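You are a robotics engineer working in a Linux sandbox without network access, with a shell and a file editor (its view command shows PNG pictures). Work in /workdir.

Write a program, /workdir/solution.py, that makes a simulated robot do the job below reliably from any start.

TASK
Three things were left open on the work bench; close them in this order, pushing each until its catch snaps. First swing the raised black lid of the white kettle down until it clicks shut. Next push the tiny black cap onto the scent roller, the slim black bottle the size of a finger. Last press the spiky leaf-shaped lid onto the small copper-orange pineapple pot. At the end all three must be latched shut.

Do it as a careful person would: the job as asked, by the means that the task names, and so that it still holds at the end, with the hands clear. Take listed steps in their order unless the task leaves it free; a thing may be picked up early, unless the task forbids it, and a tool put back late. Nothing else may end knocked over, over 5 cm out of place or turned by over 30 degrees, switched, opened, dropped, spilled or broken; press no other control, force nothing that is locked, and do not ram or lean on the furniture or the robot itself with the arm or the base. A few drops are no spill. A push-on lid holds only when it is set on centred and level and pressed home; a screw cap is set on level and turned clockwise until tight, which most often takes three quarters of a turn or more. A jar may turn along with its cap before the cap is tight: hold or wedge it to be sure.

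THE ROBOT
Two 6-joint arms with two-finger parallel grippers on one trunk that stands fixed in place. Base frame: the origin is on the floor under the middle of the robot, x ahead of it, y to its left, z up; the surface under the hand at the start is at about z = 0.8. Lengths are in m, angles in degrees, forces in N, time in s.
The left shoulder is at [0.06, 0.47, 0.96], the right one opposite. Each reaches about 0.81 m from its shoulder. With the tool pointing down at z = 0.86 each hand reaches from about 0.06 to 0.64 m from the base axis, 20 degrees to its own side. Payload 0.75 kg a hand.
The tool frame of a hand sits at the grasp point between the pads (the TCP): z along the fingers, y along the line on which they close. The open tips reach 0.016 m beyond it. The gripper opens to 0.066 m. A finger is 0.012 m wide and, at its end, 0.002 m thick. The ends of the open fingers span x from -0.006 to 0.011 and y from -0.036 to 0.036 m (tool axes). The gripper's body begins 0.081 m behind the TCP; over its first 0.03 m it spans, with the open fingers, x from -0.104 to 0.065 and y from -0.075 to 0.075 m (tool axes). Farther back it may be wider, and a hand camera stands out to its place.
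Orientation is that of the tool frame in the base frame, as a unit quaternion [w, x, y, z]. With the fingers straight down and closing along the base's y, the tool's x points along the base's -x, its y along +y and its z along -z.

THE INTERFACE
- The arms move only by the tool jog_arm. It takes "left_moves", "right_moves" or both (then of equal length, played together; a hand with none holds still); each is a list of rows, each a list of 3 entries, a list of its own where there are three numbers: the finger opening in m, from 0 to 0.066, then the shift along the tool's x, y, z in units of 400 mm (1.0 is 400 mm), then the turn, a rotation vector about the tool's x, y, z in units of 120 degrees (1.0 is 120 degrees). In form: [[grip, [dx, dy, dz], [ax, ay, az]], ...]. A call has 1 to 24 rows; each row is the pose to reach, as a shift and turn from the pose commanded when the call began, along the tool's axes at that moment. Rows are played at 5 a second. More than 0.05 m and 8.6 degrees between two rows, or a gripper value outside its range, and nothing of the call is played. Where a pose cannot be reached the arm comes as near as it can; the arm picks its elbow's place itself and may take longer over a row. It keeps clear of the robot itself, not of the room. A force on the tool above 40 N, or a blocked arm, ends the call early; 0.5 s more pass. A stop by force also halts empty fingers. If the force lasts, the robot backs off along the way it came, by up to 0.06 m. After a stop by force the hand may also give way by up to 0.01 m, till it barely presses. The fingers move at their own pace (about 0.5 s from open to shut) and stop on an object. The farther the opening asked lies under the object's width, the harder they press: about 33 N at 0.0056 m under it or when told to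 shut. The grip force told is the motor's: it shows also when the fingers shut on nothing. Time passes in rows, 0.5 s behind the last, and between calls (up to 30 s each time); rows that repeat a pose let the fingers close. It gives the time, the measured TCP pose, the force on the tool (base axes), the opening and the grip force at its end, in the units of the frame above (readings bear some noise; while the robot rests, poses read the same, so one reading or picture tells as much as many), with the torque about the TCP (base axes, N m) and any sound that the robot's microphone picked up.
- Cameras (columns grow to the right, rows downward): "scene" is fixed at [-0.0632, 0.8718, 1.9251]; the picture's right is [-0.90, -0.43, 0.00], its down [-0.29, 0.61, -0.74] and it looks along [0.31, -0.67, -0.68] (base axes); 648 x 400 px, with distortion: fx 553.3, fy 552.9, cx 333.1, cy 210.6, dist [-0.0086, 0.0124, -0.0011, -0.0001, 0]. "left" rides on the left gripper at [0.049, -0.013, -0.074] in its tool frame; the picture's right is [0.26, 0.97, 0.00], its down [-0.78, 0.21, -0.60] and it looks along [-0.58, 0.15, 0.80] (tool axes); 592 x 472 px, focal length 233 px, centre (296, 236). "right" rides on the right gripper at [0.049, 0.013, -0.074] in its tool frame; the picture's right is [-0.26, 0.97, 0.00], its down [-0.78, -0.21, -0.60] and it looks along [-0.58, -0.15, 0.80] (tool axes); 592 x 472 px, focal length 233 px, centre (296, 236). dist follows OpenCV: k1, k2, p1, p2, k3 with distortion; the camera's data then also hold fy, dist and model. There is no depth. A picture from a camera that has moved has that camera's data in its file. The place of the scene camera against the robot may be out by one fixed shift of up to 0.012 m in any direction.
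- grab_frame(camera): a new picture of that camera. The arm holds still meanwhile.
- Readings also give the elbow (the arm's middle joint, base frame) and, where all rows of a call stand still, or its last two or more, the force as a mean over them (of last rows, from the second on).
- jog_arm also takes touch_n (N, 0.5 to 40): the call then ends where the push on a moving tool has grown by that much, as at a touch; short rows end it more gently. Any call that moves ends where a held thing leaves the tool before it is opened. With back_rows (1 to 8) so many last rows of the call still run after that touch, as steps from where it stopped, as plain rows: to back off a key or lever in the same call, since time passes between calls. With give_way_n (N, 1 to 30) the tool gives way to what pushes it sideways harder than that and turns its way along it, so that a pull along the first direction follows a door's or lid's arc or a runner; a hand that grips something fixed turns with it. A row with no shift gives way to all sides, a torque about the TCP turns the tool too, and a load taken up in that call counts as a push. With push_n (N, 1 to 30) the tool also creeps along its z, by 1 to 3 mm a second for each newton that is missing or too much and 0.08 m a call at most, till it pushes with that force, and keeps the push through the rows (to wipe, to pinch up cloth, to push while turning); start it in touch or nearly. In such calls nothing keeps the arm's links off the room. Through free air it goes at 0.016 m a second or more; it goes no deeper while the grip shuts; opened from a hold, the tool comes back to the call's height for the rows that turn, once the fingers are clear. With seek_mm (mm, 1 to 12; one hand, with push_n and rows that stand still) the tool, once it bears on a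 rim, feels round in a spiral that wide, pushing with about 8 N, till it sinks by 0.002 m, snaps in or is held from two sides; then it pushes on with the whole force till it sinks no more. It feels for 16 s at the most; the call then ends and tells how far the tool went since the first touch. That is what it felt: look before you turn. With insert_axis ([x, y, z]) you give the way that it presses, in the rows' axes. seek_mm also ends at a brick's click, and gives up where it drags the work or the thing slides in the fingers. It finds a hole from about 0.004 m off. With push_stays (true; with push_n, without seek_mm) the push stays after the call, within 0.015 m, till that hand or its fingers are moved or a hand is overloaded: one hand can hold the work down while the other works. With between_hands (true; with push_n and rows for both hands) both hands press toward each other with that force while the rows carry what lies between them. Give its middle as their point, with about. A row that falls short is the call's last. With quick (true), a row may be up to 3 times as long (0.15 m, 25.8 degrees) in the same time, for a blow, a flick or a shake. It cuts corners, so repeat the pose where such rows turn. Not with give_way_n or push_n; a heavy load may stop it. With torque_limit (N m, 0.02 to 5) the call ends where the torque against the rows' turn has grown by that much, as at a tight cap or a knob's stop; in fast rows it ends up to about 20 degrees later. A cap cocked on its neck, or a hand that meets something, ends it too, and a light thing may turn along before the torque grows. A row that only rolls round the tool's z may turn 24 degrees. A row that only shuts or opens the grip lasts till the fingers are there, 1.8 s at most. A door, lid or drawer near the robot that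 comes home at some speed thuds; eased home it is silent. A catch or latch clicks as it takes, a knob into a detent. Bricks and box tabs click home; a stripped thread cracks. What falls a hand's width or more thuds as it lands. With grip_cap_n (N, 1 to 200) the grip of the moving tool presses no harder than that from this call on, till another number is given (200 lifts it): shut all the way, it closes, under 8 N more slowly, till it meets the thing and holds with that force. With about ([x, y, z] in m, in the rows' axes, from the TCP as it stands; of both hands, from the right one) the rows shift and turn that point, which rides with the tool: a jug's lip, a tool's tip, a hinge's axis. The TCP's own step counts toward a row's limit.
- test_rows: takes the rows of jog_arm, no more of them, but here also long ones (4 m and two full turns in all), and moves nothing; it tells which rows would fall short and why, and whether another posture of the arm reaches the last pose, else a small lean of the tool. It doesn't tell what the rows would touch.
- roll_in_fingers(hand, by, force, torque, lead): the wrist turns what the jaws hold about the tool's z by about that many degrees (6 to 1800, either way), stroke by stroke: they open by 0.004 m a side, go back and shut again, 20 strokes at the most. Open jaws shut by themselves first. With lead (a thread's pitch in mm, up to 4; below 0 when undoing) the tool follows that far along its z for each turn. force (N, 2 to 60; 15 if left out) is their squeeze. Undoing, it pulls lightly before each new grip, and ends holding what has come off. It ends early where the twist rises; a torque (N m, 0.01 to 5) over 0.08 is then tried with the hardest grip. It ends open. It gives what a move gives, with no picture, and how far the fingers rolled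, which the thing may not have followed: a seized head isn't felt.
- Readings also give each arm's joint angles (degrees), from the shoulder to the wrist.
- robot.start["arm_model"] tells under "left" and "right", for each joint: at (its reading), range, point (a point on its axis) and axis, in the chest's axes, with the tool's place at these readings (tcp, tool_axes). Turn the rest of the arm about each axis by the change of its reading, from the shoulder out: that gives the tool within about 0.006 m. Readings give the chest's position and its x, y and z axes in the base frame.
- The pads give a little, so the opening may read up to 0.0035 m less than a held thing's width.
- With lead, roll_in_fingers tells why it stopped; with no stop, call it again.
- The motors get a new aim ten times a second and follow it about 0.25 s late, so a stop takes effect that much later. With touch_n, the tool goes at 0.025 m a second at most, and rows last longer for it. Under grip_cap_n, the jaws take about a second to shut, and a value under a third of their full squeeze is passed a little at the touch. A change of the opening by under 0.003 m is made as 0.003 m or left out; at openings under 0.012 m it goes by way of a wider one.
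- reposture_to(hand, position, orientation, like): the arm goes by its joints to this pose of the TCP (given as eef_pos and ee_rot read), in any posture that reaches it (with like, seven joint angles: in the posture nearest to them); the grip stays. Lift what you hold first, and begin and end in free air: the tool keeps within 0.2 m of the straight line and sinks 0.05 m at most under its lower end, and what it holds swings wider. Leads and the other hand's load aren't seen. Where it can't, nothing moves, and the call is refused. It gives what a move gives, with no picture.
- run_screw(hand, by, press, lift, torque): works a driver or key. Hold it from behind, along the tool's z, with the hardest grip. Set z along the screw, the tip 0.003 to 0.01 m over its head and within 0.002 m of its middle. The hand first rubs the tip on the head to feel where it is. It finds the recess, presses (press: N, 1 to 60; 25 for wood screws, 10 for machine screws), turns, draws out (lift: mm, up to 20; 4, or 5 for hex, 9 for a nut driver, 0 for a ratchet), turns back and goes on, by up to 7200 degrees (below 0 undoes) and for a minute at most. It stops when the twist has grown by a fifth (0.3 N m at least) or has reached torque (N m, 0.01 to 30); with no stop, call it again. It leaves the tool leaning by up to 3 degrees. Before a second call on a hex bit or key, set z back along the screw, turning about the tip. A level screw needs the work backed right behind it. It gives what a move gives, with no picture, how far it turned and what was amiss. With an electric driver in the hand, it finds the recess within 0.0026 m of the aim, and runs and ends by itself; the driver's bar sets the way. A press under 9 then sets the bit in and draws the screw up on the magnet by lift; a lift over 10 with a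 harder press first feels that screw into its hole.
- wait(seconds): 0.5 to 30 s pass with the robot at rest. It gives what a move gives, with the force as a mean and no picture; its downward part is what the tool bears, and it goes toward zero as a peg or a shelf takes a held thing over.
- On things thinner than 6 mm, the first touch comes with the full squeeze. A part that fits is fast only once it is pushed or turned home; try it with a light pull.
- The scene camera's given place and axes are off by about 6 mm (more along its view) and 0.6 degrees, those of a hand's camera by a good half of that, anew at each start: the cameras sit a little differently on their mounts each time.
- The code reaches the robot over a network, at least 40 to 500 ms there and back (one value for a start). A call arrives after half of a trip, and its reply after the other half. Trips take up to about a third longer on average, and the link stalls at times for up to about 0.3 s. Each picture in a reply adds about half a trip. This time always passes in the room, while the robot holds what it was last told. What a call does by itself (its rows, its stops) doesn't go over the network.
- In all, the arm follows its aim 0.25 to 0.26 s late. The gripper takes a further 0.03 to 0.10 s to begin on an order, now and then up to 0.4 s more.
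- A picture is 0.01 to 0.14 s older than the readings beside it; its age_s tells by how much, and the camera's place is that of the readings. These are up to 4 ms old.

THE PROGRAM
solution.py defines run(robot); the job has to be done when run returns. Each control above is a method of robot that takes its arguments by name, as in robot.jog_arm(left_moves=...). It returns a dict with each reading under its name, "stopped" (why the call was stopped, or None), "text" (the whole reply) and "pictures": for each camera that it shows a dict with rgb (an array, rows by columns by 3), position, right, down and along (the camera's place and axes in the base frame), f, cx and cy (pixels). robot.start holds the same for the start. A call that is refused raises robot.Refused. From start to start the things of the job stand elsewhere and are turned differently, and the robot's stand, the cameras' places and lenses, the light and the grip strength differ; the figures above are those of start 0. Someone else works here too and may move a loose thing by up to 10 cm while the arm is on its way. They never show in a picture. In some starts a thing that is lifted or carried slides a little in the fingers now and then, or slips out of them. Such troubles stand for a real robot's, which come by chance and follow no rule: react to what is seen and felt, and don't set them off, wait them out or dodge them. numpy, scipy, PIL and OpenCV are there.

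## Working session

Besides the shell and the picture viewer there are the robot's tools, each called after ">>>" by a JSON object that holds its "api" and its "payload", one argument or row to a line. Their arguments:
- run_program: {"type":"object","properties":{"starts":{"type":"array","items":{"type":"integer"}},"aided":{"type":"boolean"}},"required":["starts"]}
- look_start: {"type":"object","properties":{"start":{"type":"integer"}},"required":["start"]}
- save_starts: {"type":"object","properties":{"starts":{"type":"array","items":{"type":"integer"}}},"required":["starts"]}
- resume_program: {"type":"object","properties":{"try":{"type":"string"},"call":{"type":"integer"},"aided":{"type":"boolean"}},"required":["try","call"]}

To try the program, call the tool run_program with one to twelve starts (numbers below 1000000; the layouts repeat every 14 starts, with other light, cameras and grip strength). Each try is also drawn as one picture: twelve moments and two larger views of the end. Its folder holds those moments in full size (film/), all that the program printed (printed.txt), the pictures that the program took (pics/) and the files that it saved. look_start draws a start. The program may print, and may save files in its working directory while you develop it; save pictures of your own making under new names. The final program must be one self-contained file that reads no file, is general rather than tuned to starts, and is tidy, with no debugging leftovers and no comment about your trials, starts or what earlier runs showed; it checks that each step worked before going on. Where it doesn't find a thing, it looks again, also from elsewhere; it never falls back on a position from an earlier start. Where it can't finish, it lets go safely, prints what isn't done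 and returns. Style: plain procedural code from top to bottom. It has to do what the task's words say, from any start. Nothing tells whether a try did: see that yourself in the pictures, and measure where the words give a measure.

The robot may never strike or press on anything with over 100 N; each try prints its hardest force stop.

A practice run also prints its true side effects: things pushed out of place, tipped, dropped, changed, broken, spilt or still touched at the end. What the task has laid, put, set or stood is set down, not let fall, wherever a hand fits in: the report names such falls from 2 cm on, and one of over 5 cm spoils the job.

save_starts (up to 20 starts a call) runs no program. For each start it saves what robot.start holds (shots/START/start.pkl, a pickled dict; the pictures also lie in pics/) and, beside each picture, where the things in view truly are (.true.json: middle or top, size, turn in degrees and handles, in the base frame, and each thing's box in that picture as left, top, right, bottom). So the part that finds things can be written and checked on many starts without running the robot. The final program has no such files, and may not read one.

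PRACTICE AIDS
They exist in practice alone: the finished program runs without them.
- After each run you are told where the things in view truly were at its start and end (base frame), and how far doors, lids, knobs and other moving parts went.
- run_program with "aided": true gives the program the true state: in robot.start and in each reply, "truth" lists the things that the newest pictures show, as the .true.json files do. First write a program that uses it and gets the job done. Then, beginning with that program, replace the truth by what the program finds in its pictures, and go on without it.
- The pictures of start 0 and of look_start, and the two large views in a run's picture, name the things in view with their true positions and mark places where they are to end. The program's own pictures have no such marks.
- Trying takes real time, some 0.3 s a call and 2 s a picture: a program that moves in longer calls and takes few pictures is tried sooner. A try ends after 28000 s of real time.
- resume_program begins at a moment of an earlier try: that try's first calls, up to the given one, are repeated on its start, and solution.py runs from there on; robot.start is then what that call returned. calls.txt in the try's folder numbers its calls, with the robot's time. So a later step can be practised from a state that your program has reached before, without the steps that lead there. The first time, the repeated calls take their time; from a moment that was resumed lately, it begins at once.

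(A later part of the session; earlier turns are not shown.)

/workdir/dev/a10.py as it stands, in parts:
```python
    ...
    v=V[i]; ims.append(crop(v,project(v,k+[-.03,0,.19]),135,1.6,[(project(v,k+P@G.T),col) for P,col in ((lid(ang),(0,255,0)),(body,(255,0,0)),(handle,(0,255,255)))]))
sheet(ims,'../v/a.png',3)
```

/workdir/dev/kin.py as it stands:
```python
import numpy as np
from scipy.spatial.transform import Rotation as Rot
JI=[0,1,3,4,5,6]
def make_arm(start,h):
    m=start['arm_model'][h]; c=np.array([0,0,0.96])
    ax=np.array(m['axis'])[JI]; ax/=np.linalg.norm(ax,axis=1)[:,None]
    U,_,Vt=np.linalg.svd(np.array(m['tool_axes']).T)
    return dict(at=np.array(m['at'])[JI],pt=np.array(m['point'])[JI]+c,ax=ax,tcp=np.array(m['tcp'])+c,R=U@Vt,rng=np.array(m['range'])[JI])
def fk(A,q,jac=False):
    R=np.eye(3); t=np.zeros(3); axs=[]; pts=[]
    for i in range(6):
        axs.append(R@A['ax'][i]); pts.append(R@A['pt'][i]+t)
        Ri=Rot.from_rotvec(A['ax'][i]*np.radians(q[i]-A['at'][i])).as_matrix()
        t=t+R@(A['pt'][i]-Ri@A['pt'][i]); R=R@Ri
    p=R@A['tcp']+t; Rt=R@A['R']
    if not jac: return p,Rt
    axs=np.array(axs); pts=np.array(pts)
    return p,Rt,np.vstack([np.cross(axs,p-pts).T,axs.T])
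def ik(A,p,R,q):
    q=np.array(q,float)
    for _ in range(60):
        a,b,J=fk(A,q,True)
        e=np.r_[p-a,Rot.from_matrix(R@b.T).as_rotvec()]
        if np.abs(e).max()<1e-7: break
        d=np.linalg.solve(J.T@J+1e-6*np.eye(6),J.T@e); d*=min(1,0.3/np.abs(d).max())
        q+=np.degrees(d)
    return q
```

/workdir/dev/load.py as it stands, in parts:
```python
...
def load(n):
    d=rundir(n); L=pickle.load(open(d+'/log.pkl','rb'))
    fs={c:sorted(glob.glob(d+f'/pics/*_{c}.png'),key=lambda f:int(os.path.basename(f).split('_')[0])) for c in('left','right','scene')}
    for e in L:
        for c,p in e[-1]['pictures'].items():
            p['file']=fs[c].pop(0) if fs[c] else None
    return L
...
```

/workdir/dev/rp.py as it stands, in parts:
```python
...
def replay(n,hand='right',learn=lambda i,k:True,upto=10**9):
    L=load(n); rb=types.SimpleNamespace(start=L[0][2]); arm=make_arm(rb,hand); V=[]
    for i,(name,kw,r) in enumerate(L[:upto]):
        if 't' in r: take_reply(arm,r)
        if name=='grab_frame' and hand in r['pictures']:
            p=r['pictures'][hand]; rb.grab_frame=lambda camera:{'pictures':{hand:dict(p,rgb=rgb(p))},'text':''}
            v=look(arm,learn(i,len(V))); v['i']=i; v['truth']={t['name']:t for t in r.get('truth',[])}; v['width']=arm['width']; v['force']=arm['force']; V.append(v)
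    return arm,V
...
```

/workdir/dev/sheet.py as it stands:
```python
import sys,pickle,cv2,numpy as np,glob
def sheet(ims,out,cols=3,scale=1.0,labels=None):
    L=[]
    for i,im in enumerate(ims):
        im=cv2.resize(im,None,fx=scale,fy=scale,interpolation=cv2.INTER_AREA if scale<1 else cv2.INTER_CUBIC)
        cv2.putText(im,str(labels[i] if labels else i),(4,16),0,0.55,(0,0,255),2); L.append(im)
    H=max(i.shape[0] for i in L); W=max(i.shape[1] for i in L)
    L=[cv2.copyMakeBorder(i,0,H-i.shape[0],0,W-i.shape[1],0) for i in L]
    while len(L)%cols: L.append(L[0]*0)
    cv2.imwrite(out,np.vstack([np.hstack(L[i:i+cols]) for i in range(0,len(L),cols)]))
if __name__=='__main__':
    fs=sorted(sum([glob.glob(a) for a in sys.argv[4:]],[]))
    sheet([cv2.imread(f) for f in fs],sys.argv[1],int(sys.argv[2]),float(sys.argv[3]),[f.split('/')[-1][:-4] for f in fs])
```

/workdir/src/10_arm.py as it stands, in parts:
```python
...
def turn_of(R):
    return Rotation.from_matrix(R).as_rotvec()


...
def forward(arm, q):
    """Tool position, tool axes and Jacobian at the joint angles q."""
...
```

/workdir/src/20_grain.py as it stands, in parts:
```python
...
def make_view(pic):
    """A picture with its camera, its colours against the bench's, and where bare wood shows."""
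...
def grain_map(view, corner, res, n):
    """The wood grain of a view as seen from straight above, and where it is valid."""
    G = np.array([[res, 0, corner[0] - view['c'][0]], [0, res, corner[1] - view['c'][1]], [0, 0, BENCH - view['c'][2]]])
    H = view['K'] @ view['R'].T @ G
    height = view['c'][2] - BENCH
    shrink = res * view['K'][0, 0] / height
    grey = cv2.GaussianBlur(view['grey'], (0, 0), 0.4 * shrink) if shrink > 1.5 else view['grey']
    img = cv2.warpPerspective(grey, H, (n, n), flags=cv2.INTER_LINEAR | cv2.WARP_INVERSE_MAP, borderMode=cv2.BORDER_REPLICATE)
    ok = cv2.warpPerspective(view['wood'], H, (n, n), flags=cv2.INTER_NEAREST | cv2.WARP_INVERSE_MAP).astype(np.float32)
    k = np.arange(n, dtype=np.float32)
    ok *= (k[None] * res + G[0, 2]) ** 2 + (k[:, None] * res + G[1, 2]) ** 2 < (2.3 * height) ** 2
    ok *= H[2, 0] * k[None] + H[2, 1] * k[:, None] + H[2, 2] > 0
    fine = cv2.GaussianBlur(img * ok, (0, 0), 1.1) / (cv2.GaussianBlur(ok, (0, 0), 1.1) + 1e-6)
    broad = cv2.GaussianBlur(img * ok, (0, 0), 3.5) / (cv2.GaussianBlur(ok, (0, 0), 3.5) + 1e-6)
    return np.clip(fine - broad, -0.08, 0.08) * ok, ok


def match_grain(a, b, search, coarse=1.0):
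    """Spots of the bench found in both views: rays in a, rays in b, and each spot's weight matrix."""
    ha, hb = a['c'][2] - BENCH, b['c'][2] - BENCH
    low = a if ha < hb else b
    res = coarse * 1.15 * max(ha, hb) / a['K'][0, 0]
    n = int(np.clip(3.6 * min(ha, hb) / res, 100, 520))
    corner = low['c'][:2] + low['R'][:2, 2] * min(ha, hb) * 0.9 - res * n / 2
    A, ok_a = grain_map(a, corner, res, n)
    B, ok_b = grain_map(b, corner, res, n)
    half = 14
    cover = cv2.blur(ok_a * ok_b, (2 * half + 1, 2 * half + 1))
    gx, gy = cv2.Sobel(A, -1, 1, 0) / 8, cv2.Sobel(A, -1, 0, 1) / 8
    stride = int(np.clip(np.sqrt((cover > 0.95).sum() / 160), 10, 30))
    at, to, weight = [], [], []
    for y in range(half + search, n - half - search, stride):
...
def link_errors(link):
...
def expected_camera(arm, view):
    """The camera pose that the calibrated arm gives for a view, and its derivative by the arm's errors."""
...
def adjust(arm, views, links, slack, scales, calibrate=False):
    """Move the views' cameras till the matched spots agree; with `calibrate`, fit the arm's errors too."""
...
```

>>> {"api": "run_program", "payload": {
  "starts": [1,7,9],
  "aided": true
}}

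```text
start 1: the program ran to its end; ended at 85 s after 69 calls; force stops 0; side effects: none; picture: runs/011_start1/film.png
truly, at the start (base frame, m): kettle lid middle [0.397, 0.129, 1.056], turned to 81.9 degrees (shut 0.0, open 82.0); scent roller middle [0.431, -0.202, 0.824], turned 56.0 degrees; pineapple pot middle [0.595, -0.339, 0.833], turned -110.0 degrees; roller cap middle [0.4, -0.17, 0.81], turned 0.0 degrees; kettle switch middle [0.395, 0.227, 0.822], turned to -0.0 degrees (shut 0.0, open 14.0); pineapple lid middle [0.47, -0.39, 0.823], turned 0.0 degrees
truly, at the end (base frame, m): kettle lid middle [0.447, 0.13, 0.999], turned to -0.0 degrees (shut 0.0, open 82.0); scent roller middle [0.431, -0.202, 0.824], turned 56.0 degrees; pineapple pot middle [0.673, -0.346, 0.833], turned -102.0 degrees; pineapple lid middle [0.47, -0.39, 0.823], turned 0.0 degrees; add key middle [0.531, -0.505, 0.859], slid to -0.0 (shut 0.0, open 0.002); start key middle [0.531, -0.545, 0.859], slid to -0.0 (shut 0.0, open 0.002); hold timer middle [0.525, -0.545, 0.829], turned -90.0 degrees; clear key middle [0.531, -0.585, 0.859], slid to -0.0 (shut 0.0, open 0.002); sponge middle [0.625, -0.525, 0.816]; roller cap middle [0.4, -0.17, 0.81], turned 0.0 degrees; mat spray trigger middle [0.71, -0.519, 0.98], turned to -0.0 degrees (shut 0.0, open 20.0); mat spray middle [0.74, -0.515, 0.912], turned 8.0 degrees; stretch strap middle [0.681, -0.699, 0.819], its own corners [[0.518, -0.665, 0.802], [0.711, -0.72, 0.801], [0.711, -0.72, 0.841], [0.518, -0.625, 0.802]], 21% lying open; kettle switch middle [0.394, 0.227, 0.822], turned to 0.0 degrees (shut 0.0, open 14.0); kettle middle [0.419, 0.13, 0.898], turned -180.0 degrees; foam roller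 middle [0.88, -0.56, 0.965], turned 0.0 degrees
truly, parts that move: kettle lid turns from 0 (shut) to 82 (open) degrees: 81.9 at the start, -0 to 81.9 on the way, -0 at the end; kettle switch turns from 0 (shut) to 14 (open) degrees: -0 at the start, -0 to -0 on the way, 0 at the end; add key slides from 0 (shut) to 2 (open) mm: -0 at the start, -0 to -0 on the way, -0 at the end; start key slides from 0 (shut) to 2 (open) mm: -0 at the start, -0 to -0 on the way, -0 at the end; clear key slides from 0 (shut) to 2 (open) mm: -0 at the start, -0 to -0 on the way, -0 at the end; mat spray trigger turns from 0 (shut) to 20 (open) degrees: -0 at the start, -0 to -0 on the way, -0 at the end
 6.8]
  !! 32 41.4 {'heard': 'click'}
10 -0.0 [95.4 17.4  8.6] [ 9.9 -6.3 17.7]
-0.0
[-0.1 -0.   0.4 -0.5 -3.6  0.  -0.   0.1] [ 0.6 -1.   1.7] 2 [143]
[ 0.1  0.5  0.5 -0.8 -3.6 -0.3  0.1  0.1] [-2.4 -4.4  2.6] 3 [144, 163, 167]
[-0.1  0.5  0.6 -1.  -4.1 -0.2  0.2  0.4] [-4.4 -1.9  2.3] 4 [128, 126, 174]
[-0.3  0.3  0.5 -0.8 -4.  -0.1  0.3  0.5] [-5.  -2.   3.4] 5 [162, 152, 152]
[-0.3  0.5  0.5 -0.8 -4.  -0.1  0.1  0.2] [-4.8 -2.1  3.2] 6 [168, 120, 135]
[-0.1  0.5  0.5 -0.7 -4.1 -0.2 -0.   0.8] [-4.5 -1.7  2.9] 7 [150, 149, 115]
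scent roller [-0.1  0.4  0.5 -0.7 -4.  -0.2  0.1  0.4] [-4.4 -1.9  3.1] 9 [113, 150, 170]
roller cap [-0.1  0.3  0.5 -0.7 -4.1 -0.2  0.2  0.2] [-4.6 -2.   3. ] 11 [101, 103, 104]
pineapple pot [-0.2  0.2  0.5 -0.7 -4.1 -0.   0.3  0.1] [-4.8 -1.7  3.1] 13 [106, 141, 148]
pineapple lid [-0.2  0.2  0.5 -0.7 -4.1 -0.1  0.3  0.2] [-4.6 -1.7  3.2] 15 [102, 125, 99]

start 7: the program ran to its end; ended at 80 s after 69 calls; force stops 0; side effects: none; picture: runs/011_start7/film.png
truly, at the start (base frame, m): kettle lid middle [0.397, 0.079, 1.056], turned to 81.9 degrees (shut 0.0, open 82.0); scent roller middle [0.447, -0.278, 0.824], turned -179.0 degrees; pineapple pot middle [0.513, -0.29, 0.833], turned -40.0 degrees; roller cap middle [0.4, -0.22, 0.81], turned 0.0 degrees; pineapple lid middle [0.47, -0.44, 0.823], turned 0.0 degrees
truly, at the end (base frame, m): kettle lid middle [0.447, 0.08, 0.999], turned to -0.0 degrees (shut 0.0, open 82.0); scent roller middle [0.447, -0.278, 0.824], turned -179.0 degrees; pineapple pot middle [0.513, -0.29, 0.833], turned -40.0 degrees; pineapple lid middle [0.47, -0.44, 0.823], turned 0.0 degrees; add key middle [0.531, -0.555, 0.859], slid to -0.0 (shut 0.0, open 0.002); start key middle [0.531, -0.595, 0.859], slid to -0.0 (shut 0.0, open 0.002); hold timer middle [0.525, -0.595, 0.829], turned -90.0 degrees; clear key middle [0.531, -0.635, 0.859], slid to -0.0 (shut 0.0, open 0.002); sponge middle [0.625, -0.575, 0.816]; roller cap middle [0.4, -0.22, 0.81], turned 0.0 degrees; mat spray trigger middle [0.71, -0.569, 0.98], turned to -0.0 degrees (shut 0.0, open 20.0); mat spray middle [0.74, -0.565, 0.912], turned 8.0 degrees; stretch strap middle [0.681, -0.749, 0.819], its own corners [[0.518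, -0.715, 0.802], [0.711, -0.77, 0.801], [0.711, -0.77, 0.841], [0.518, -0.675, 0.802]], 21% lying open; kettle switch middle [0.394, 0.177, 0.822], turned to 0.0 degrees (shut 0.0, open 14.0); foam roller middle [0.88, -0.61, 0.965], turned 0.0 degrees
truly, parts that move: kettle lid turns from 0 (shut) to 82 (open) degrees: 81.9 at the start, -0 to 81.9 on the way, -0 at the end; kettle switch turns from 0 (shut) to 14 (open) degrees: -0 at the start, -0 to -0 on the way, 0 at the end; add key slides from 0 (shut) to 2 (open) mm: -0 at the start, -0 to -0 on the way, -0 at the end; start key slides from 0 (shut) to 2 (open) mm: -0 at the start, -0 to -0 on the way, -0 at the end; mat spray trigger turns from 0 (shut) to 20 (open) degrees: -0 at the start, -0 to -0 on the way, -0 at the end; clear key slides from 0 (shut) to 2 (open) mm: -0 at the start, -0 to -0 on the way, -0 at the end
0.6]
  !! 32 39.6 {'heard': 'click'}
10 -0.0 [94.4 16.9  7.6] [ 5.3 -3.7 14.2]
-0.0
[ 0.2  0.2 -0.7 -0.2  2.6 -0.   0.   0.1] [-0.6 -0.8  1.7] 2 [145]
[-0.   0.2 -1.  -0.   2.6  0.   0.   0.1] [-0.6  0.8  1.9] 3 [147, 149, 157]
[ 0.2  0.1 -1.  -0.   1.9  0.   0.1 -0. ] [-1.8  2.9  1. ] 4 [110, 158, 115]
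[-0.1  0.1 -0.9 -0.2  1.8  0.1 -0.  -0.7] [-2.1  2.6  1.9] 5 [159, 165, 148]
[-0.1  0.3 -0.9 -0.3  1.8  0.1 -0.1 -0.6] [-2.   2.4  1.8] 6 [164, 154, 159]
[-0.1  0.1 -0.9 -0.1  1.7  0.1  0.  -0.4] [-2.2  2.4  2.5] 7 [144, 124, 136]
scent roller [-0.1  0.  -0.9 -0.2  1.7  0.   0.2 -0.4] [-2.2  2.5  2.6] 9 [115, 146, 148]
roller cap [-0.1  0.1 -0.9 -0.2  1.7  0.   0.1 -0.4] [-2.2  2.5  2.5] 11 [111, 110, 133]
pineapple pot [-0.1  0.1 -0.9 -0.2  1.7  0.1  0.1 -0.3] [-2.3  2.6  2.6] 13 [132, 108, 124]
pineapple lid [-0.2  0.2 -0.9 -0.2  1.7  0.1  0.1 -0.3] [-2.3  2.6  2.7] 15 [120, 148, 114]

start 9: the program ran to its end; ended at 88 s after 69 calls; force stops 0; side effects: none; picture: runs/011_start9/film.png
truly, at the start (base frame, m): kettle lid middle [0.397, 0.129, 1.056], turned to 81.9 degrees (shut 0.0, open 82.0); scent roller middle [0.48, 0.018, 0.824], turned 26.0 degrees; pineapple pot middle [0.547, -0.218, 0.833], turned 26.0 degrees; roller cap middle [0.4, -0.17, 0.81], turned 0.0 degrees; pineapple lid middle [0.47, -0.39, 0.823], turned 0.0 degrees; kettle switch middle [0.395, 0.227, 0.822], turned to -0.0 degrees (shut 0.0, open 14.0)
truly, at the end (base frame, m): kettle lid middle [0.447, 0.13, 0.999], turned to -0.0 degrees (shut 0.0, open 82.0); scent roller middle [0.48, 0.018, 0.824], turned 26.0 degrees; pineapple pot middle [0.547, -0.218, 0.833], turned 26.0 degrees; pineapple lid middle [0.47, -0.39, 0.823], turned 0.0 degrees; add key middle [0.531, -0.505, 0.859], slid to -0.0 (shut 0.0, open 0.002); start key middle [0.531, -0.545, 0.859], slid to -0.0 (shut 0.0, open 0.002); hold timer middle [0.525, -0.545, 0.829], turned -90.0 degrees; clear key middle [0.531, -0.585, 0.859], slid to -0.0 (shut 0.0, open 0.002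); roller cap middle [0.4, -0.17, 0.81], turned 0.0 degrees; sponge middle [0.625, -0.525, 0.816]; mat spray trigger middle [0.71, -0.519, 0.98], turned to -0.0 degrees (shut 0.0, open 20.0); strap ring middle [0.497, -0.645, 0.802], turned 0.0 degrees; mat spray middle [0.74, -0.515, 0.912], turned 8.0 degrees; kettle switch middle [0.394, 0.227, 0.822], turned to 0.0 degrees (shut 0.0, open 14.0); stretch strap middle [0.681, -0.699, 0.819], its own corners [[0.518, -0.665, 0.802], [0.711, -0.72, 0.801], [0.711, -0.72, 0.841], [0.518, -0.625, 0.802]], 21% lying open; kettle middle [0.419, 0.13, 0.898], turned -180.0 degrees
truly, parts that move: kettle lid turns from 0 (shut) to 82 (open) degrees: 81.9 at the start, -0 to 81.9 on the way, -0 at the end; kettle switch turns from 0 (shut) to 14 (open) degrees: -0 at the start, -0 to -0 on the way, 0 at the end; add key slides from 0 (shut) to 2 (open) mm: -0 at the start, -0 to -0 on the way, -0 at the end; start key slides from 0 (shut) to 2 (open) mm: -0 at the start, -0 to -0 on the way, -0 at the end; clear key slides from 0 (shut) to 2 (open) mm: -0 at the start, -0 to -0 on the way, -0 at the end; mat spray trigger turns from 0 (shut) to 20 (open) degrees: -0 at the start, -0 to -0 on the way, -0 at the end
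  5.3]
  !! 32 41.9 {'heard': 'click'}
10 -0.0 [95.8 16.9  9.3] [ 7.3 -5.3 17.1]
-0.0
[ 0.5  0.1 -5.8 -1.1  0.4  0.1  0.  -0.1] [ 0.6  0.4 -0.4] 2 [136]
[ 0.4 -0.3 -6.2 -1.2 -0.1  0.1  0.   0.1] [-2.4  1.1  1.6] 3 [138, 158, 149]
[ 0.1 -0.2 -6.2 -1.2  0.2  0.1  0.   0.5] [-2.7 -0.1  2.2] 4 [136, 141, 130]
[ 0.1  0.  -5.8 -1.4  0.1  0.2 -0.4 -0.4] [-2.3  0.   1.9] 5 [177, 156, 163]
[ 0.2 -0.2 -5.8 -1.5  0.1  0.2 -0.2  0.1] [-2.9 -0.1  2.4] 6 [166, 150, 160]
[-0.1 -0.1 -5.8 -1.7  0.3  0.1  0.3 -0.3] [-3.8 -1.1  2.7] 7 [137, 120, 149]
scent roller [-0.1  0.1 -5.8 -1.7  0.3  0.   0.2  0. ] [-3.8 -1.4  2.8] 9 [76, 53, 112]
roller cap [-0.1  0.3 -5.7 -1.8  0.3  0.   0.2  0. ] [-3.7 -1.1  2.6] 11 [136, 176, 168]
pineapple pot [-0.1  0.3 -5.7 -1.8  0.3  0.   0.1 -0. ] [-3.8 -0.9  2.5] 13 [134, 156, 160]
pineapple lid [-0.3  0.3 -5.7 -1.8  0.3  0.1  0.3 -0.4] [-4.2 -0.8  2.4] 15 [111, 149, 112]
```

```bash
cd /workdir/dev; export OMP_NUM_THREADS=1; for s in 1 7 9; do sed -n 7,14p ../runs/011_start$s/printed.txt; done
sed -i "s|^def rundir(n): .*|def rundir(n): return f'/workdir/runs/{n[0]:03d}_start{n[1]}' if isinstance(n,tuple) else sorted(glob.glob(f'/workdir/runs/{int(n):03d}_*'))[0]|" load.py
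cat > a11.py <<'E'
from rp import *
ims=[]
for s in (1,7,9):
    arm,V=replay((11,s),'left',lambda i,k:k<8 or k in (10,11,15,16)); del arm['robot']; print(len(V),[v['width'] for v in V]); pickle.dump((arm,V),open(f'/tmp/l{s}.pkl','wb'))
    if s!=7: ims+=[V[i]['rgb'][100:400,130:460,::-1] for i in (10,15,11,16)]
    arm,V=replay((11,s),'right'); del arm['robot']; pickle.dump((arm,V),open(f'/tmp/r{s}.pkl','wb'))
sheet(ims,'../v/a.png',4,1.4)
E
python a11.py
```

```text
[ 1.4 -1.9 -0.2  0.8 -1.7 -0.5  1.6 -3.8] [-1.7 -2.9 -4.8] 8 [100, 168, 141]
swung 2.9
2.9 [95.3 17.5 20.3] [ 2.8 -1.8  5.9]
6 2.0 [95.2 17.5 11.8] [-1.8  0.2  6.8]
  !! 32 41.4 {'heard': 'click'}
10 -0.0 [95.4 17.4  8.6] [ 9.9 -6.3 17.7]
-0.0
[-0.1 -0.   0.4 -0.5 -3.6  0.  -0.   0.1] [ 0.6 -1.   1.7] 2 [143]
[ 0.7 -1.  -1.3  2.3  1.2 -0.4  1.4 -2.8] [-5.5 -0.5 -0.5] 8 [136, 123, 156]
swung 2.9
2.9 [95.9 15.3 18.6] [ 3.9 -2.9  4.4]
6 2.2 [94.3 16.6 11.7] [ 4.2 -2.8 10.6]
  !! 32 39.6 {'heard': 'click'}
10 -0.0 [94.4 16.9  7.6] [ 5.3 -3.7 14.2]
-0.0
[ 0.2  0.2 -0.7 -0.2  2.6 -0.   0.   0.1] [-0.6 -0.8  1.7] 2 [145]
[ 1.2 -1.8  1.   4.2 -0.8 -0.5  1.1 -3.2] [ 1.2 -4.  -1.5] 8 [90, 165, 129]
swung 2.9
2.9 [97.5 16.2 21.9] [ 2.4 -2.   8.3]
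6 1.8 [95.9 16.4 12.5] [-4.2  2.4  5.3]
  !! 32 41.9 {'heard': 'click'}
10 -0.0 [95.8 16.9  9.3] [ 7.3 -5.3 17.1]
-0.0
[ 0.5  0.1 -5.8 -1.1  0.4  0.1  0.  -0.1] [ 0.6  0.4 -0.4] 2 [136]
17 [0.066, 0.066, 0.066, 0.066, 0.066, 0.066, 0.066, 0.066, 0.0, 0.0, 0.066, 0.066, 0.0, 0.0, 0.0, 0.0656, 0.0656]
17 [0.0661, 0.0661, 0.0661, 0.0661, 0.0661, 0.0661, 0.0661, 0.0661, 0.0, 0.0, 0.0658, 0.0658, 0.0, 0.0, 0.0, 0.0658, 0.0658]
17 [0.066, 0.066, 0.066, 0.066, 0.066, 0.066, 0.066, 0.066, 0.0, 0.0, 0.066, 0.066, 0.0, 0.0, 0.0, 0.0658, 0.0658]
```

View /workdir/v/a.png

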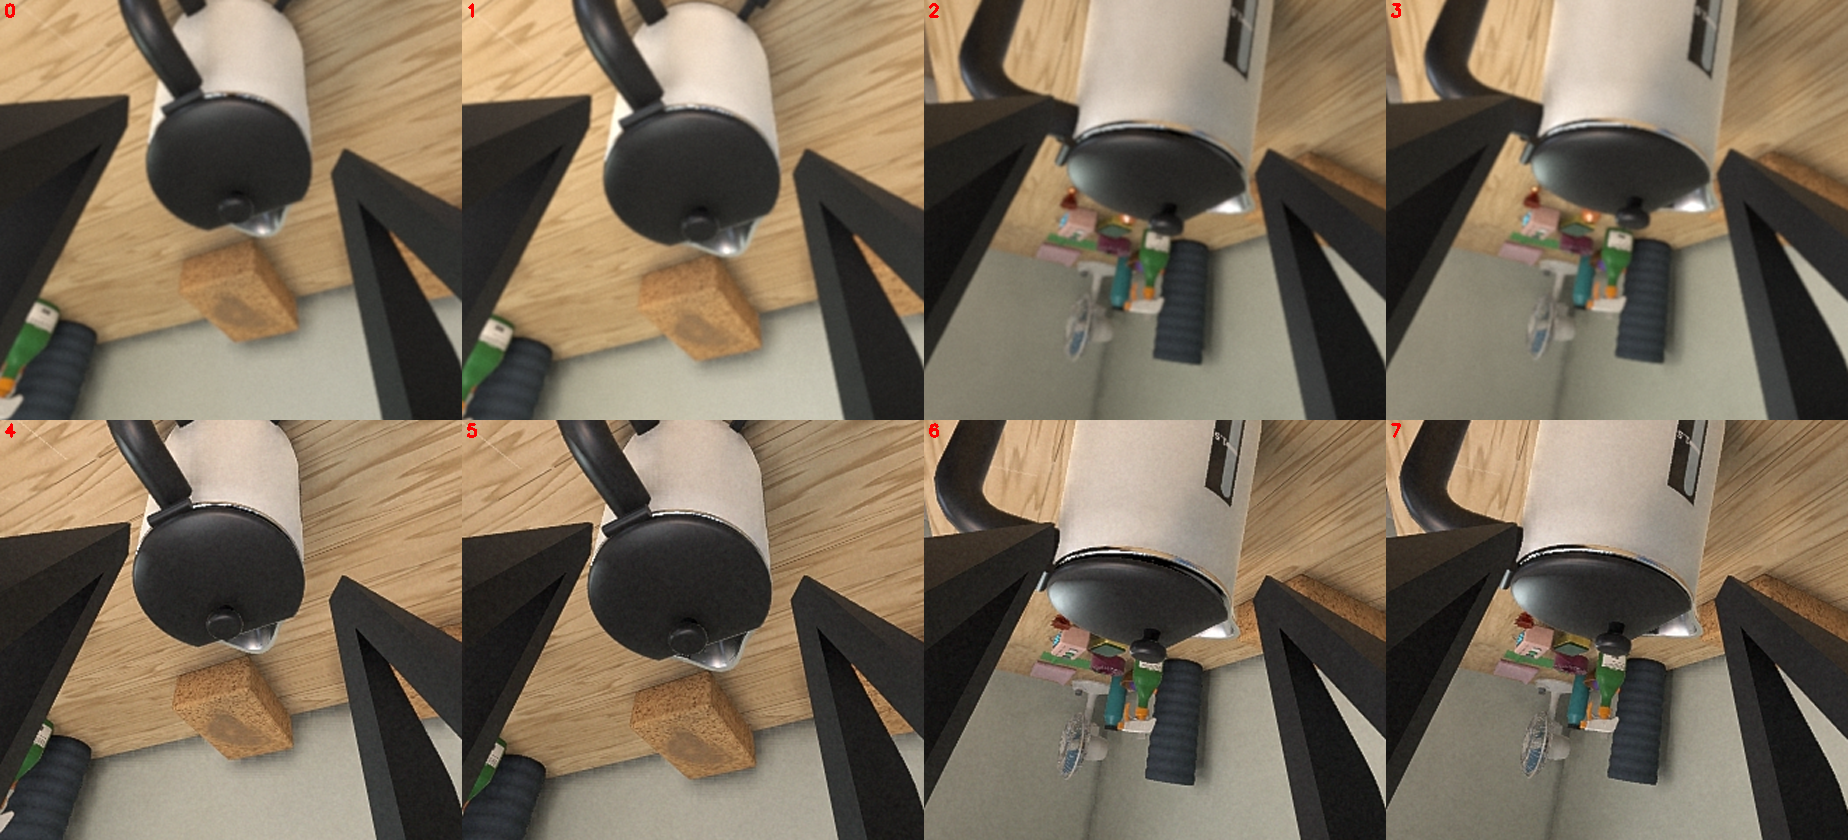

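```bash
cd /workdir/dev; export OMP_NUM_THREADS=1; sed -n 1,7p ../runs/011_start1/printed.txt
cat > a11.py <<'E'
from rp import *
for f in ('l1','l9','r1'):
    arm,V=pickle.load(open(f'/tmp/{f}.pkl','rb')); print(f,np.degrees(arm['errors'][:8]))
    for v in arm['views']:
        c,R,_=expected_camera(arm,v); p0,R0,J=forward(arm,v['q'])
        print(v['q'].round(0),((v['c']-c)*1e3).round(1),np.degrees(turn_of(v['R']@R.T)).round(2),'fk',((v['p_read']-p0)*1e3).round(1), np.degrees(turn_of(R0.T@v['read_R'])).round(1))
E
python a11.py
```

```text
[ 0.4 -0.1  0.4  0.7 -1.8  0.5  0.1  0. ] [ 0.9  0.9 -0.5] 2 [159]
[ 1.  -0.9  0.3  2.6 -2.2  0.2  0.7 -0.6] [-2.1 -4.5 -0.4] 3 [159, 139, 169]
[ 3.3 -2.7  1.2  1.8 -1.6 -0.   0.9 -5.3] [ -1.6  -8.2 -11. ] 4 [75, 53, 48]
[ 4.4 -5.8  1.2  3.2 -1.3  0.1  0.4 -4. ] [-3.4 -4.  -8.7] 5 [52, 48, 76]
[ 3.6 -4.3  0.5  2.1 -1.5 -0.6  1.2 -3.7] [-0.7 -3.7 -7. ] 6 [107, 109, 83]
[ 2.  -2.7 -0.2  1.2 -1.6 -0.8  1.8 -4.2] [-1.7 -2.7 -5.6] 7 [98, 167, 103]
[ 1.4 -1.9 -0.2  0.8 -1.7 -0.5  1.6 -3.8] [-1.7 -2.9 -4.8] 8 [100, 168, 141]
l1 [ 1.45 -1.61 -0.23  0.66 -1.82 -0.71  1.15 -2.35]
[  4. -13.  87.   0. 107.   0.] [ 2.4 -0.4  0.5] [0.02 0.31 0.04] fk [ 0.7 -0.6 -0.3] [-31.2 -24.1  72.5]
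[ -4.  -8.  84.   0. 104.  -0.] [0.4 0.  0.2] [-0.    0.06  0.  ] fk [ 0.4 -0.2  0.1] [-31.2 -24.2  72.5]
[ 10. -11.  77.  -0. 113.  -8.] [-1.4  0.9  0.9] [-0.13 -0.16 -0.01] fk [-0.3 -0.1 -0.1] [-31.2 -24.1  72.5]
[  9.  -0.  72.   4.  98. -28.] [-2.  -0.2 -0.1] [ 0.06 -0.19  0.02] fk [-0.3  0.3  0.2] [-31.2 -24.   72.5]
[ 17.   6.  66.  10. 100. -61.] [ 0.4 -0.3  0.1] [ 0.03  0.06 -0.01] fk [-0.8  1.   0.4] [-31.2 -24.   72.5]
[ 33. -20. 101.   4.  74. -13.] [-1.   0.3  0.2] [ 0.02 -0.02 -0.02] fk [-0.2  0.4 -0.4] [-31.1 -24.   72.5]
[ 57.  -8.  85. -10.  84.  31.] [-0.2  0.6 -0.7] [-0.01 -0.1  -0.03] fk [-0.2 -0.1 -0. ] [-31.2 -24.   72.5]
[38.  4. 68.  4. 88. -9.] [ 0.4 -0.   0.2] [ 0.09  0.1  -0.02] fk [-0.7  0.1  0.3] [-31.2 -24.1  72.6]
[43. 11. 66. -0. 98.  4.] [ 0.2  0.2 -0.3] [-0.07  0.    0.  ] fk [-0.4  0.2 -0.1] [-31.2 -24.   72.5]
[ 23.  -1.  98.  25.  67. -58.] [ 0.3 -0.6 -0.2] [-0.02 -0.02  0.01] fk [-1.   1.1 -0.4] [-31.2 -24.   72.5]
[43. 13. 67.  0. 97.  4.] [ 0.3 -0.  -0.5] [-0.07 -0.01  0.02] fk [-0.6  0.7  0. ] [-31.1 -24.   72.5]
[ 23.  -2.  98.  26.  67. -58.] [ 0.1 -0.4 -0.3] [-0.01 -0.01  0.02] fk [-0.8  0.4 -0.2] [-31.3 -24.   72.5]
l9 [ 1.18 -1.3   1.01  3.86 -1.1  -0.7   0.75 -1.83]
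[  4. -13.  86.  -0. 107.   0.] [ 1.8 -0.5  0.8] [0.07 0.29 0.03] fk [ 0.3 -0.3 -0.3] [-31.2 -24.   72.4]
[ -3.  -8.  84.   0. 105.  -0.] [ 0.1 -0.1  0.4] [ 0.06  0.05 -0.05] fk [-0.3 -0.1 -0.1] [-31.2 -24.   72.3]
[ 10. -10.  77.  -0. 111. -10.] [-0.9  1.4 -0. ] [-0.19 -0.17  0.07] fk [-0.3 -0.9  0.9] [-31.3 -24.   72.4]
[  9.  -0.  74.   3.  95. -30.] [-1.5 -0.6  0.3] [ 0.11 -0.06  0.06] fk [ 0.4 -0.6  0.3] [-31.2 -24.   72.3]
[ 17.   7.  66.   9.  98. -62.] [ 0.2 -0.  -0.3] [-0.03 -0.05 -0.06] fk [ 0.1 -2.2  0.3] [-31.1 -23.9  72.4]
[ 33. -19. 102.   4.  69. -13.] [-1.   0.2  0. ] [-0.04 -0.04 -0.03] fk [ 0.2 -1.2  0.8] [-31.2 -24.   72.4]
[ 57.  -8.  87. -11.  79.  30.] [-0.5  0.4  0.2] [-0.01 -0.08 -0.01] fk [ 0.5 -0.9  0.2] [-31.2 -24.   72.4]
[ 38.   4.  68.   3.  85. -10.] [0.1 0.1 0.3] [ 0.1   0.09 -0.04] fk [ 0.6 -1.3  0.3] [-31.2 -24.   72.4]
[44. 11. 66. -1. 94.  4.] [ 0.2 -0.2 -0. ] [-0.06 -0.06 -0.02] fk [ 0.6 -0.7  0.5] [-31.3 -24.   72.4]
[ 24.  -1.  99.  24.  63. -58.] [ 0.1 -0.4 -0.4] [-0.01  0.01  0.01] fk [ 0.3 -1.9  0.6] [-31.3 -23.9  72.4]
[44. 13. 66. -1. 94.  4.] [ 1.4  0.4 -0.9] [-0.11  0.05  0.06] fk [-0.7 -1.4  1.3] [-31.3 -23.9  72.5]
[ 23.  -1.  98.  24.  64. -58.] [ 0.  -0.6 -0.6] [ 0.01  0.02 -0.  ] fk [ 0.1 -2.3  0.3] [-31.1 -24.   72.4]
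r1 [-0.23  0.24  0.45 -0.71 -4.13 -0.06  0.29  0.19]
[ 40.   1.  76.  -0. 102.   0.] [ 0.1 -0.2 -0.1] [ 0.01  0.   -0.04] fk [ 0.4  0.3 -0.3] [-25.7 -33.3 100.8]
[43. 10. 74.  0. 97. -0.] [ 0.1 -0.3 -0. ] [ 0.02 -0.   -0.02] fk [ 0.   0.7 -0.1] [-25.7 -33.5 100.8]
[52. 16. 69. -0. 96. -6.] [ 0.1 -0.   0.2] [ 0.09  0.   -0.02] fk [-0.1  0.6 -0.3] [-25.6 -33.4 100.8]
[43. 26. 53. -2. 92. 14.] [ 0.1 -0.3  0.1] [ 0.04  0.03 -0.02] fk [0.4 0.6 0.1] [-25.7 -33.5 100.9]
[ 32.  15.  84.   4.  74. -24.] [-0.2  0.2  0. ] [ 0.03 -0.01  0.  ] fk [-0.1  0.2  0.3] [-25.7 -33.5 100.9]
[18.  8. 92. -0. 81.  4.] [-0.1  0.2 -0.3] [-0.1   0.05  0.03] fk [-0.3  0.   0. ] [-25.7 -33.4 100.9]
[ 33.  -4. 117. -12.  54.  39.] [-0.1 -0.   0.3] [-0.02  0.08  0.02] fk [0.5 0.1 0.7] [-25.9 -33.5 101. ]
[36. 10. 99. -1. 53.  4.] [-0.  0. -0.] [ 0.07 -0.01 -0.01] fk [0.3 0.3 0.1] [-25.6 -33.3 100.9]
[ 36.  14. 103.  -1.  45.   4.] [-0.2  0.2  0.1] [0.05 0.01 0.01] fk [-0.1  0.6  0. ] [-25.6 -33.4 100.8]
[ 41.  11. 101.  -0.  52.   4.] [0.2 0.  0.2] [ 0.09  0.01 -0.01] fk [-0.3  0.8  0.3] [-25.7 -33.4 100.8]
[ 41.  13. 104.  -0.  44.   4.] [-0.2  0.3  0.4] [0.07 0.01 0.  ] fk [-0.1  0.5  0.2] [-25.6 -33.4 100.8]
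[14. 28. 73. -0. 62.  4.] [ 0.3 -0.2 -0.2] [-0.08  0.02  0.  ] fk [ 0.1 -0.3  0.4] [-25.7 -33.5 100.8]
[14. 30. 77. -0. 55.  4.] [ 0.  -0.1 -0.4] [-0.07  0.03  0.03] fk [ 0.  -0.   0.6] [-25.7 -33.5 100.8]
[ 11.   5. 108.  -0.  50.   4.] [ 0.   0.1 -0.2] [-0.08  0.02 -0.01] fk [-0.3  0.2  0.4] [-25.7 -33.4 100.8]
[ 11.   7. 112.  -0.  42.   4.] [-0.1  0.1 -0.3] [-0.06  0.02  0.03] fk [0.2 0.2 0.5] [-25.7 -33.4 100.9]
```

```bash
cd /workdir/dev; export OMP_NUM_THREADS=1; cat > a11.py <<'E'
from rp import *
arm,V=pickle.load(open(f'/tmp/l9.pkl','rb')); ims=[]
idx={id(v):i for i,v in enumerate(arm['views'])}
print([(idx[id(l['a'])],idx[id(l['b'])],l['good'],len(l['W'])) for l in arm['links']])
for v in arm['views'][:6]:
    im=v['rgb'][:,:,::-1].copy(); im[v['wood']==0]//=2
    for l in arm['links']:
        for s,r in(('a','ra'),('b','rb')):
            if l[s] is v:
                e=np.linalg.norm(link_errors(l)[0],axis=1); q=l[r]@v['K'].T; q=q[:,:2]/q[:,2:]
                for p,x in zip(q,e): cv2.circle(im,(int(p[0]),int(p[1])),1,(0,160,0) if x<3 else (0,0,255),-1)
    ims.append(im)
sheet(ims,'../v/a.png',3)
adjust(arm,arm['views'],arm['links'],(0.003,0.006),(8,5,3,2,2,2),calibrate=True); print(np.degrees(arm['errors'][:8]),[(l['good'],len(l['W'])) for l in arm['links']])
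for v in arm['views']:
    c,R,_=expected_camera(arm,v)
    print(v['q'].round(0),((v['c']-c)*1e3).round(1),np.degrees(turn_of(v['R']@R.T)).round(2))
E
python a11.py
```

```text
[(1, 0, 155, 160), (2, 0, 141, 178), (2, 1, 176, 178), (3, 2, 119, 185), (3, 0, 50, 110), (3, 1, 43, 49), (4, 3, 117, 176), (4, 2, 102, 177), (5, 4, 148, 162), (5, 3, 117, 139), (5, 2, 79, 103), (6, 4, 113, 121), (6, 5, 175, 180), (6, 3, 116, 129), (7, 4, 93, 116), (7, 6, 166, 174), (7, 5, 129, 143), (8, 6, 164, 166), (8, 4, 121, 137), (8, 5, 148, 156), (9, 5, 125, 143), (9, 8, 49, 54), (9, 4, 80, 101), (10, 8, 104, 150), (10, 6, 180, 184), (10, 5, 140, 143), (11, 9, 131, 168), (11, 10, 49, 54), (11, 8, 49, 54)]
[ 0.61 -0.05  1.08  3.5  -1.11 -0.36 -0.15 -0.73] [(156, 160), (141, 178), (176, 178), (121, 185), (51, 110), (43, 49), (118, 176), (111, 177), (148, 162), (120, 139), (82, 103), (114, 121), (175, 180), (116, 129), (92, 116), (167, 174), (129, 143), (164, 166), (121, 137), (147, 156), (124, 143), (49, 54), (81, 101), (105, 150), (180, 184), (140, 143), (130, 168), (49, 54), (49, 54)]
[  4. -13.  86.  -0. 107.   0.] [ 2.7 -0.3  2. ] [0.04 0.52 0.03]
[ -3.  -8.  84.   0. 105.  -0.] [ 2.3 -0.3  1.1] [ 0.09  0.46 -0.04]
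[ 10. -10.  77.  -0. 111. -10.] [-1.1  1.6  0.3] [-0.19 -0.12  0.08]
[  9.  -0.  74.   3.  95. -30.] [-2.  -1.  -0.1] [ 0.15 -0.11  0.08]
[ 17.   7.  66.   9.  98. -62.] [-0.   0.6 -0.6] [-0.1  -0.09 -0.06]
[ 33. -19. 102.   4.  69. -13.] [-0.9 -0.1 -0.7] [-0.06 -0.08 -0.03]
[ 57.  -8.  87. -11.  79.  30.] [-0.9 -0.1  0. ] [-0.07 -0.15  0.02]
[ 38.   4.  68.   3.  85. -10.] [-0.1  0.2 -0.1] [ 0.01 -0.   -0.01]
[44. 11. 66. -1. 94.  4.] [-0.5 -0.   0.2] [-0.12 -0.14 -0.01]
[ 24.  -1.  99.  24.  63. -58.] [ 0.  -0.6 -1. ] [-0.06 -0.05 -0.06]
[44. 13. 66. -1. 94.  4.] [ 0.6  0.7 -0.6] [-0.18 -0.04  0.07]
[ 23.  -1.  98.  24.  64. -58.] [-0.1 -0.8 -1.3] [-0.04 -0.04 -0.06]
```

View /workdir/v/a.png

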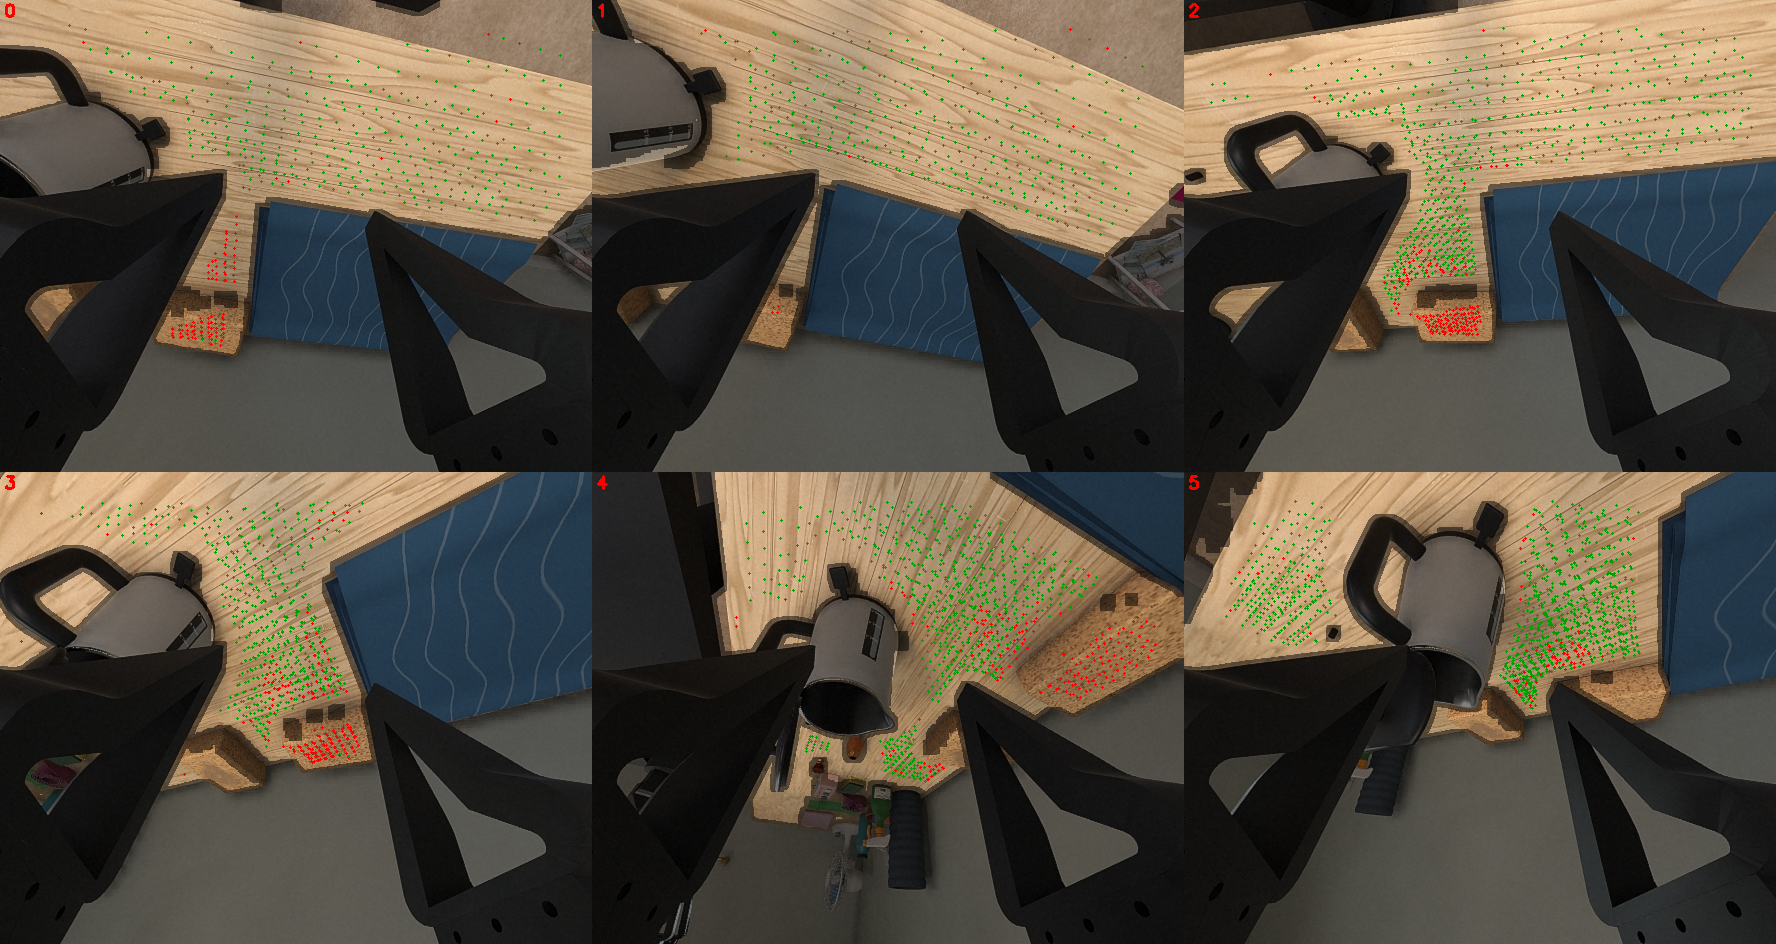

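```bash
cd /workdir/dev; export OMP_NUM_THREADS=1; sed -i 's/< (2.3 \* height) \*\* 2/< min(2.3 * height, 0.42) ** 2/' ../src/20_grain.py
sed -i "s/corner = low\['c'\]\[:2\] + low\['R'\]\[:2, 2\] \* min(ha, hb) \* 0.9 - res \* n \/ 2/corner = low['c'][:2] + low['R'][:2, 2] * min(ha, hb, 0.16) * 0.9 - res * n \/ 2/; s/n = int(np.clip(3.6 \* min(ha, hb) \/ res, 100, 520))/n = int(np.clip(3.6 * min(ha, hb, 0.22) \/ res, 100, 520))/" ../src/20_grain.py
cat > a11.py <<'E'
from rp import *
for s in (1,7,9):
  for hand in ('left','right'):
    t=time.time()
    arm,V=replay((11,s),hand,(lambda i,k:k<8 or k in (10,11,15,16)) if hand=='left' else lambda i,k:True); del arm['robot']; pickle.dump((arm,V),open(f'/tmp/{hand[0]}{s}.pkl','wb'))
    def show():
        r=np.array([np.r_[(v['c']-expected_camera(arm,v)[0])*1e3,np.degrees(turn_of(v['R']@expected_camera(arm,v)[1].T))] for v in arm['views']])
        print(s,hand,np.degrees(arm['errors'][:8]),arm['errors'][8:11]*1e3,np.abs(r).max(0),sum(l['good'] for l in arm['links']),sum(len(l['W']) for l in arm['links']),round(time.time()-t,1))
    show()
    arm['links']=[l for l in (match_grain(l['a'],l['b'],3) for l in arm['links']) if l]; adjust(arm, arm['views'], arm['links'], (0.0003, 0.0006), (8, 3, 2), calibrate=True); show()
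E
python a11.py
```

```text
1 left [ 0.17 -0.05 -0.26  0.23 -2.04  0.02  0.07  0.05] [-0.97 -0.84 -0.57] [0.25 0.2  0.42 0.03 0.03 0.03] 2628 2717 2.1
1 left [ 0.18 -0.   -0.26  0.22 -2.03  0.    0.02  0.07] [-0.95 -0.87 -0.69] [0.26 0.22 0.39 0.03 0.04 0.02] 2631 2714 3.1
1 right [-0.2   0.21  0.45 -0.7  -4.14 -0.07  0.28  0.21] [-4.66 -1.69  3.3 ] [0.32 0.32 0.47 0.1  0.07 0.04] 5511 6284 3.9
1 right [-0.2   0.22  0.44 -0.71 -4.14 -0.07  0.29  0.2 ] [-4.66 -1.67  3.3 ] [0.29 0.3  0.48 0.1  0.07 0.04] 5464 6216 6.1
7 left [-0.51  0.71 -1.38  1.81  1.02  0.28 -0.02  0.05] [-4.78  1.43  1.92] [0.25 0.31 0.49 0.03 0.05 0.03] 2647 2705 1.9
7 left [-0.48  0.67 -1.38  1.82  1.02  0.26 -0.    0.01] [-4.75  1.35  1.85] [0.28 0.32 0.47 0.03 0.05 0.03] 2640 2709 2.8
7 right [-0.18  0.16 -0.89 -0.18  1.73  0.09  0.06 -0.23] [-2.4   2.57  2.89] [0.29 0.4  0.24 0.03 0.04 0.03] 5559 6363 3.9
7 right [-0.19  0.17 -0.89 -0.19  1.73  0.09  0.05 -0.22] [-2.42  2.58  2.89] [0.29 0.36 0.25 0.03 0.03 0.03] 5584 6368 6.2
9 left [-0.11  0.33  0.94  3.39 -1.21  0.05 -0.29  0.03] [ 1.85 -1.04  1.71] [0.97 0.48 0.65 0.06 0.06 0.07] 2738 2848 1.9
9 left [-0.07  0.31  0.94  3.38 -1.23  0.02 -0.29  0.09] [ 1.8  -1.14  1.73] [0.93 0.47 0.62 0.05 0.05 0.07] 2708 2821 3.0
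9 right [-0.4   0.31 -5.67 -1.81  0.32  0.14  0.34 -0.34] [-4.32 -0.63  2.73] [0.57 0.63 0.91 0.11 0.09 0.16] 5499 6072 3.6
9 right [-0.39  0.32 -5.67 -1.81  0.32  0.14  0.33 -0.36] [-4.31 -0.66  2.66] [0.58 0.7  0.88 0.1  0.09 0.17] 5517 6092 5.7
```

```bash
cd /workdir/dev; export OMP_NUM_THREADS=1
cat > a11.py <<'E'
from rp import *
def classes(v):
    t=v['tone']; im=np.zeros_like(v['rgb'])+np.uint8([90,60,60])
    im[(t[...,0]>-0.6)&(abs(t[...,1])<0.13)&(t[...,2]>-0.14)&(t[...,2]<0.35)]=(60,120,60)
    im[(t[...,0]>-0.6)&(t[...,1]>-0.22)&(t[...,1]<0.02)&(t[...,2]<-0.14)&(t[...,2]>-0.45)]=255
    im[(t[...,0]<-0.7)&(t[...,1]<0.2)]=0
    im[(t[...,1]>0.25)]=(0,0,255)
    return im
ims=[]
for s in (1,7,9):
    V=pickle.load(open(f'/tmp/l{s}.pkl','rb'))[1]; ims+=[classes(V[i]) for i in (4,6)]
    V=pickle.load(open(f'/tmp/r{s}.pkl','rb'))[1]; ims+=[classes(V[i]) for i in (1,5,14)]
for s in range(10,20):
    ims.append(classes(make_view(pickle.load(open(f'../shots/{s}/start.pkl','rb'))['pictures']['right'])))
sheet(ims,'../v/a.png',5,0.6)
E
python a11.py
```

```text
(no output)
```

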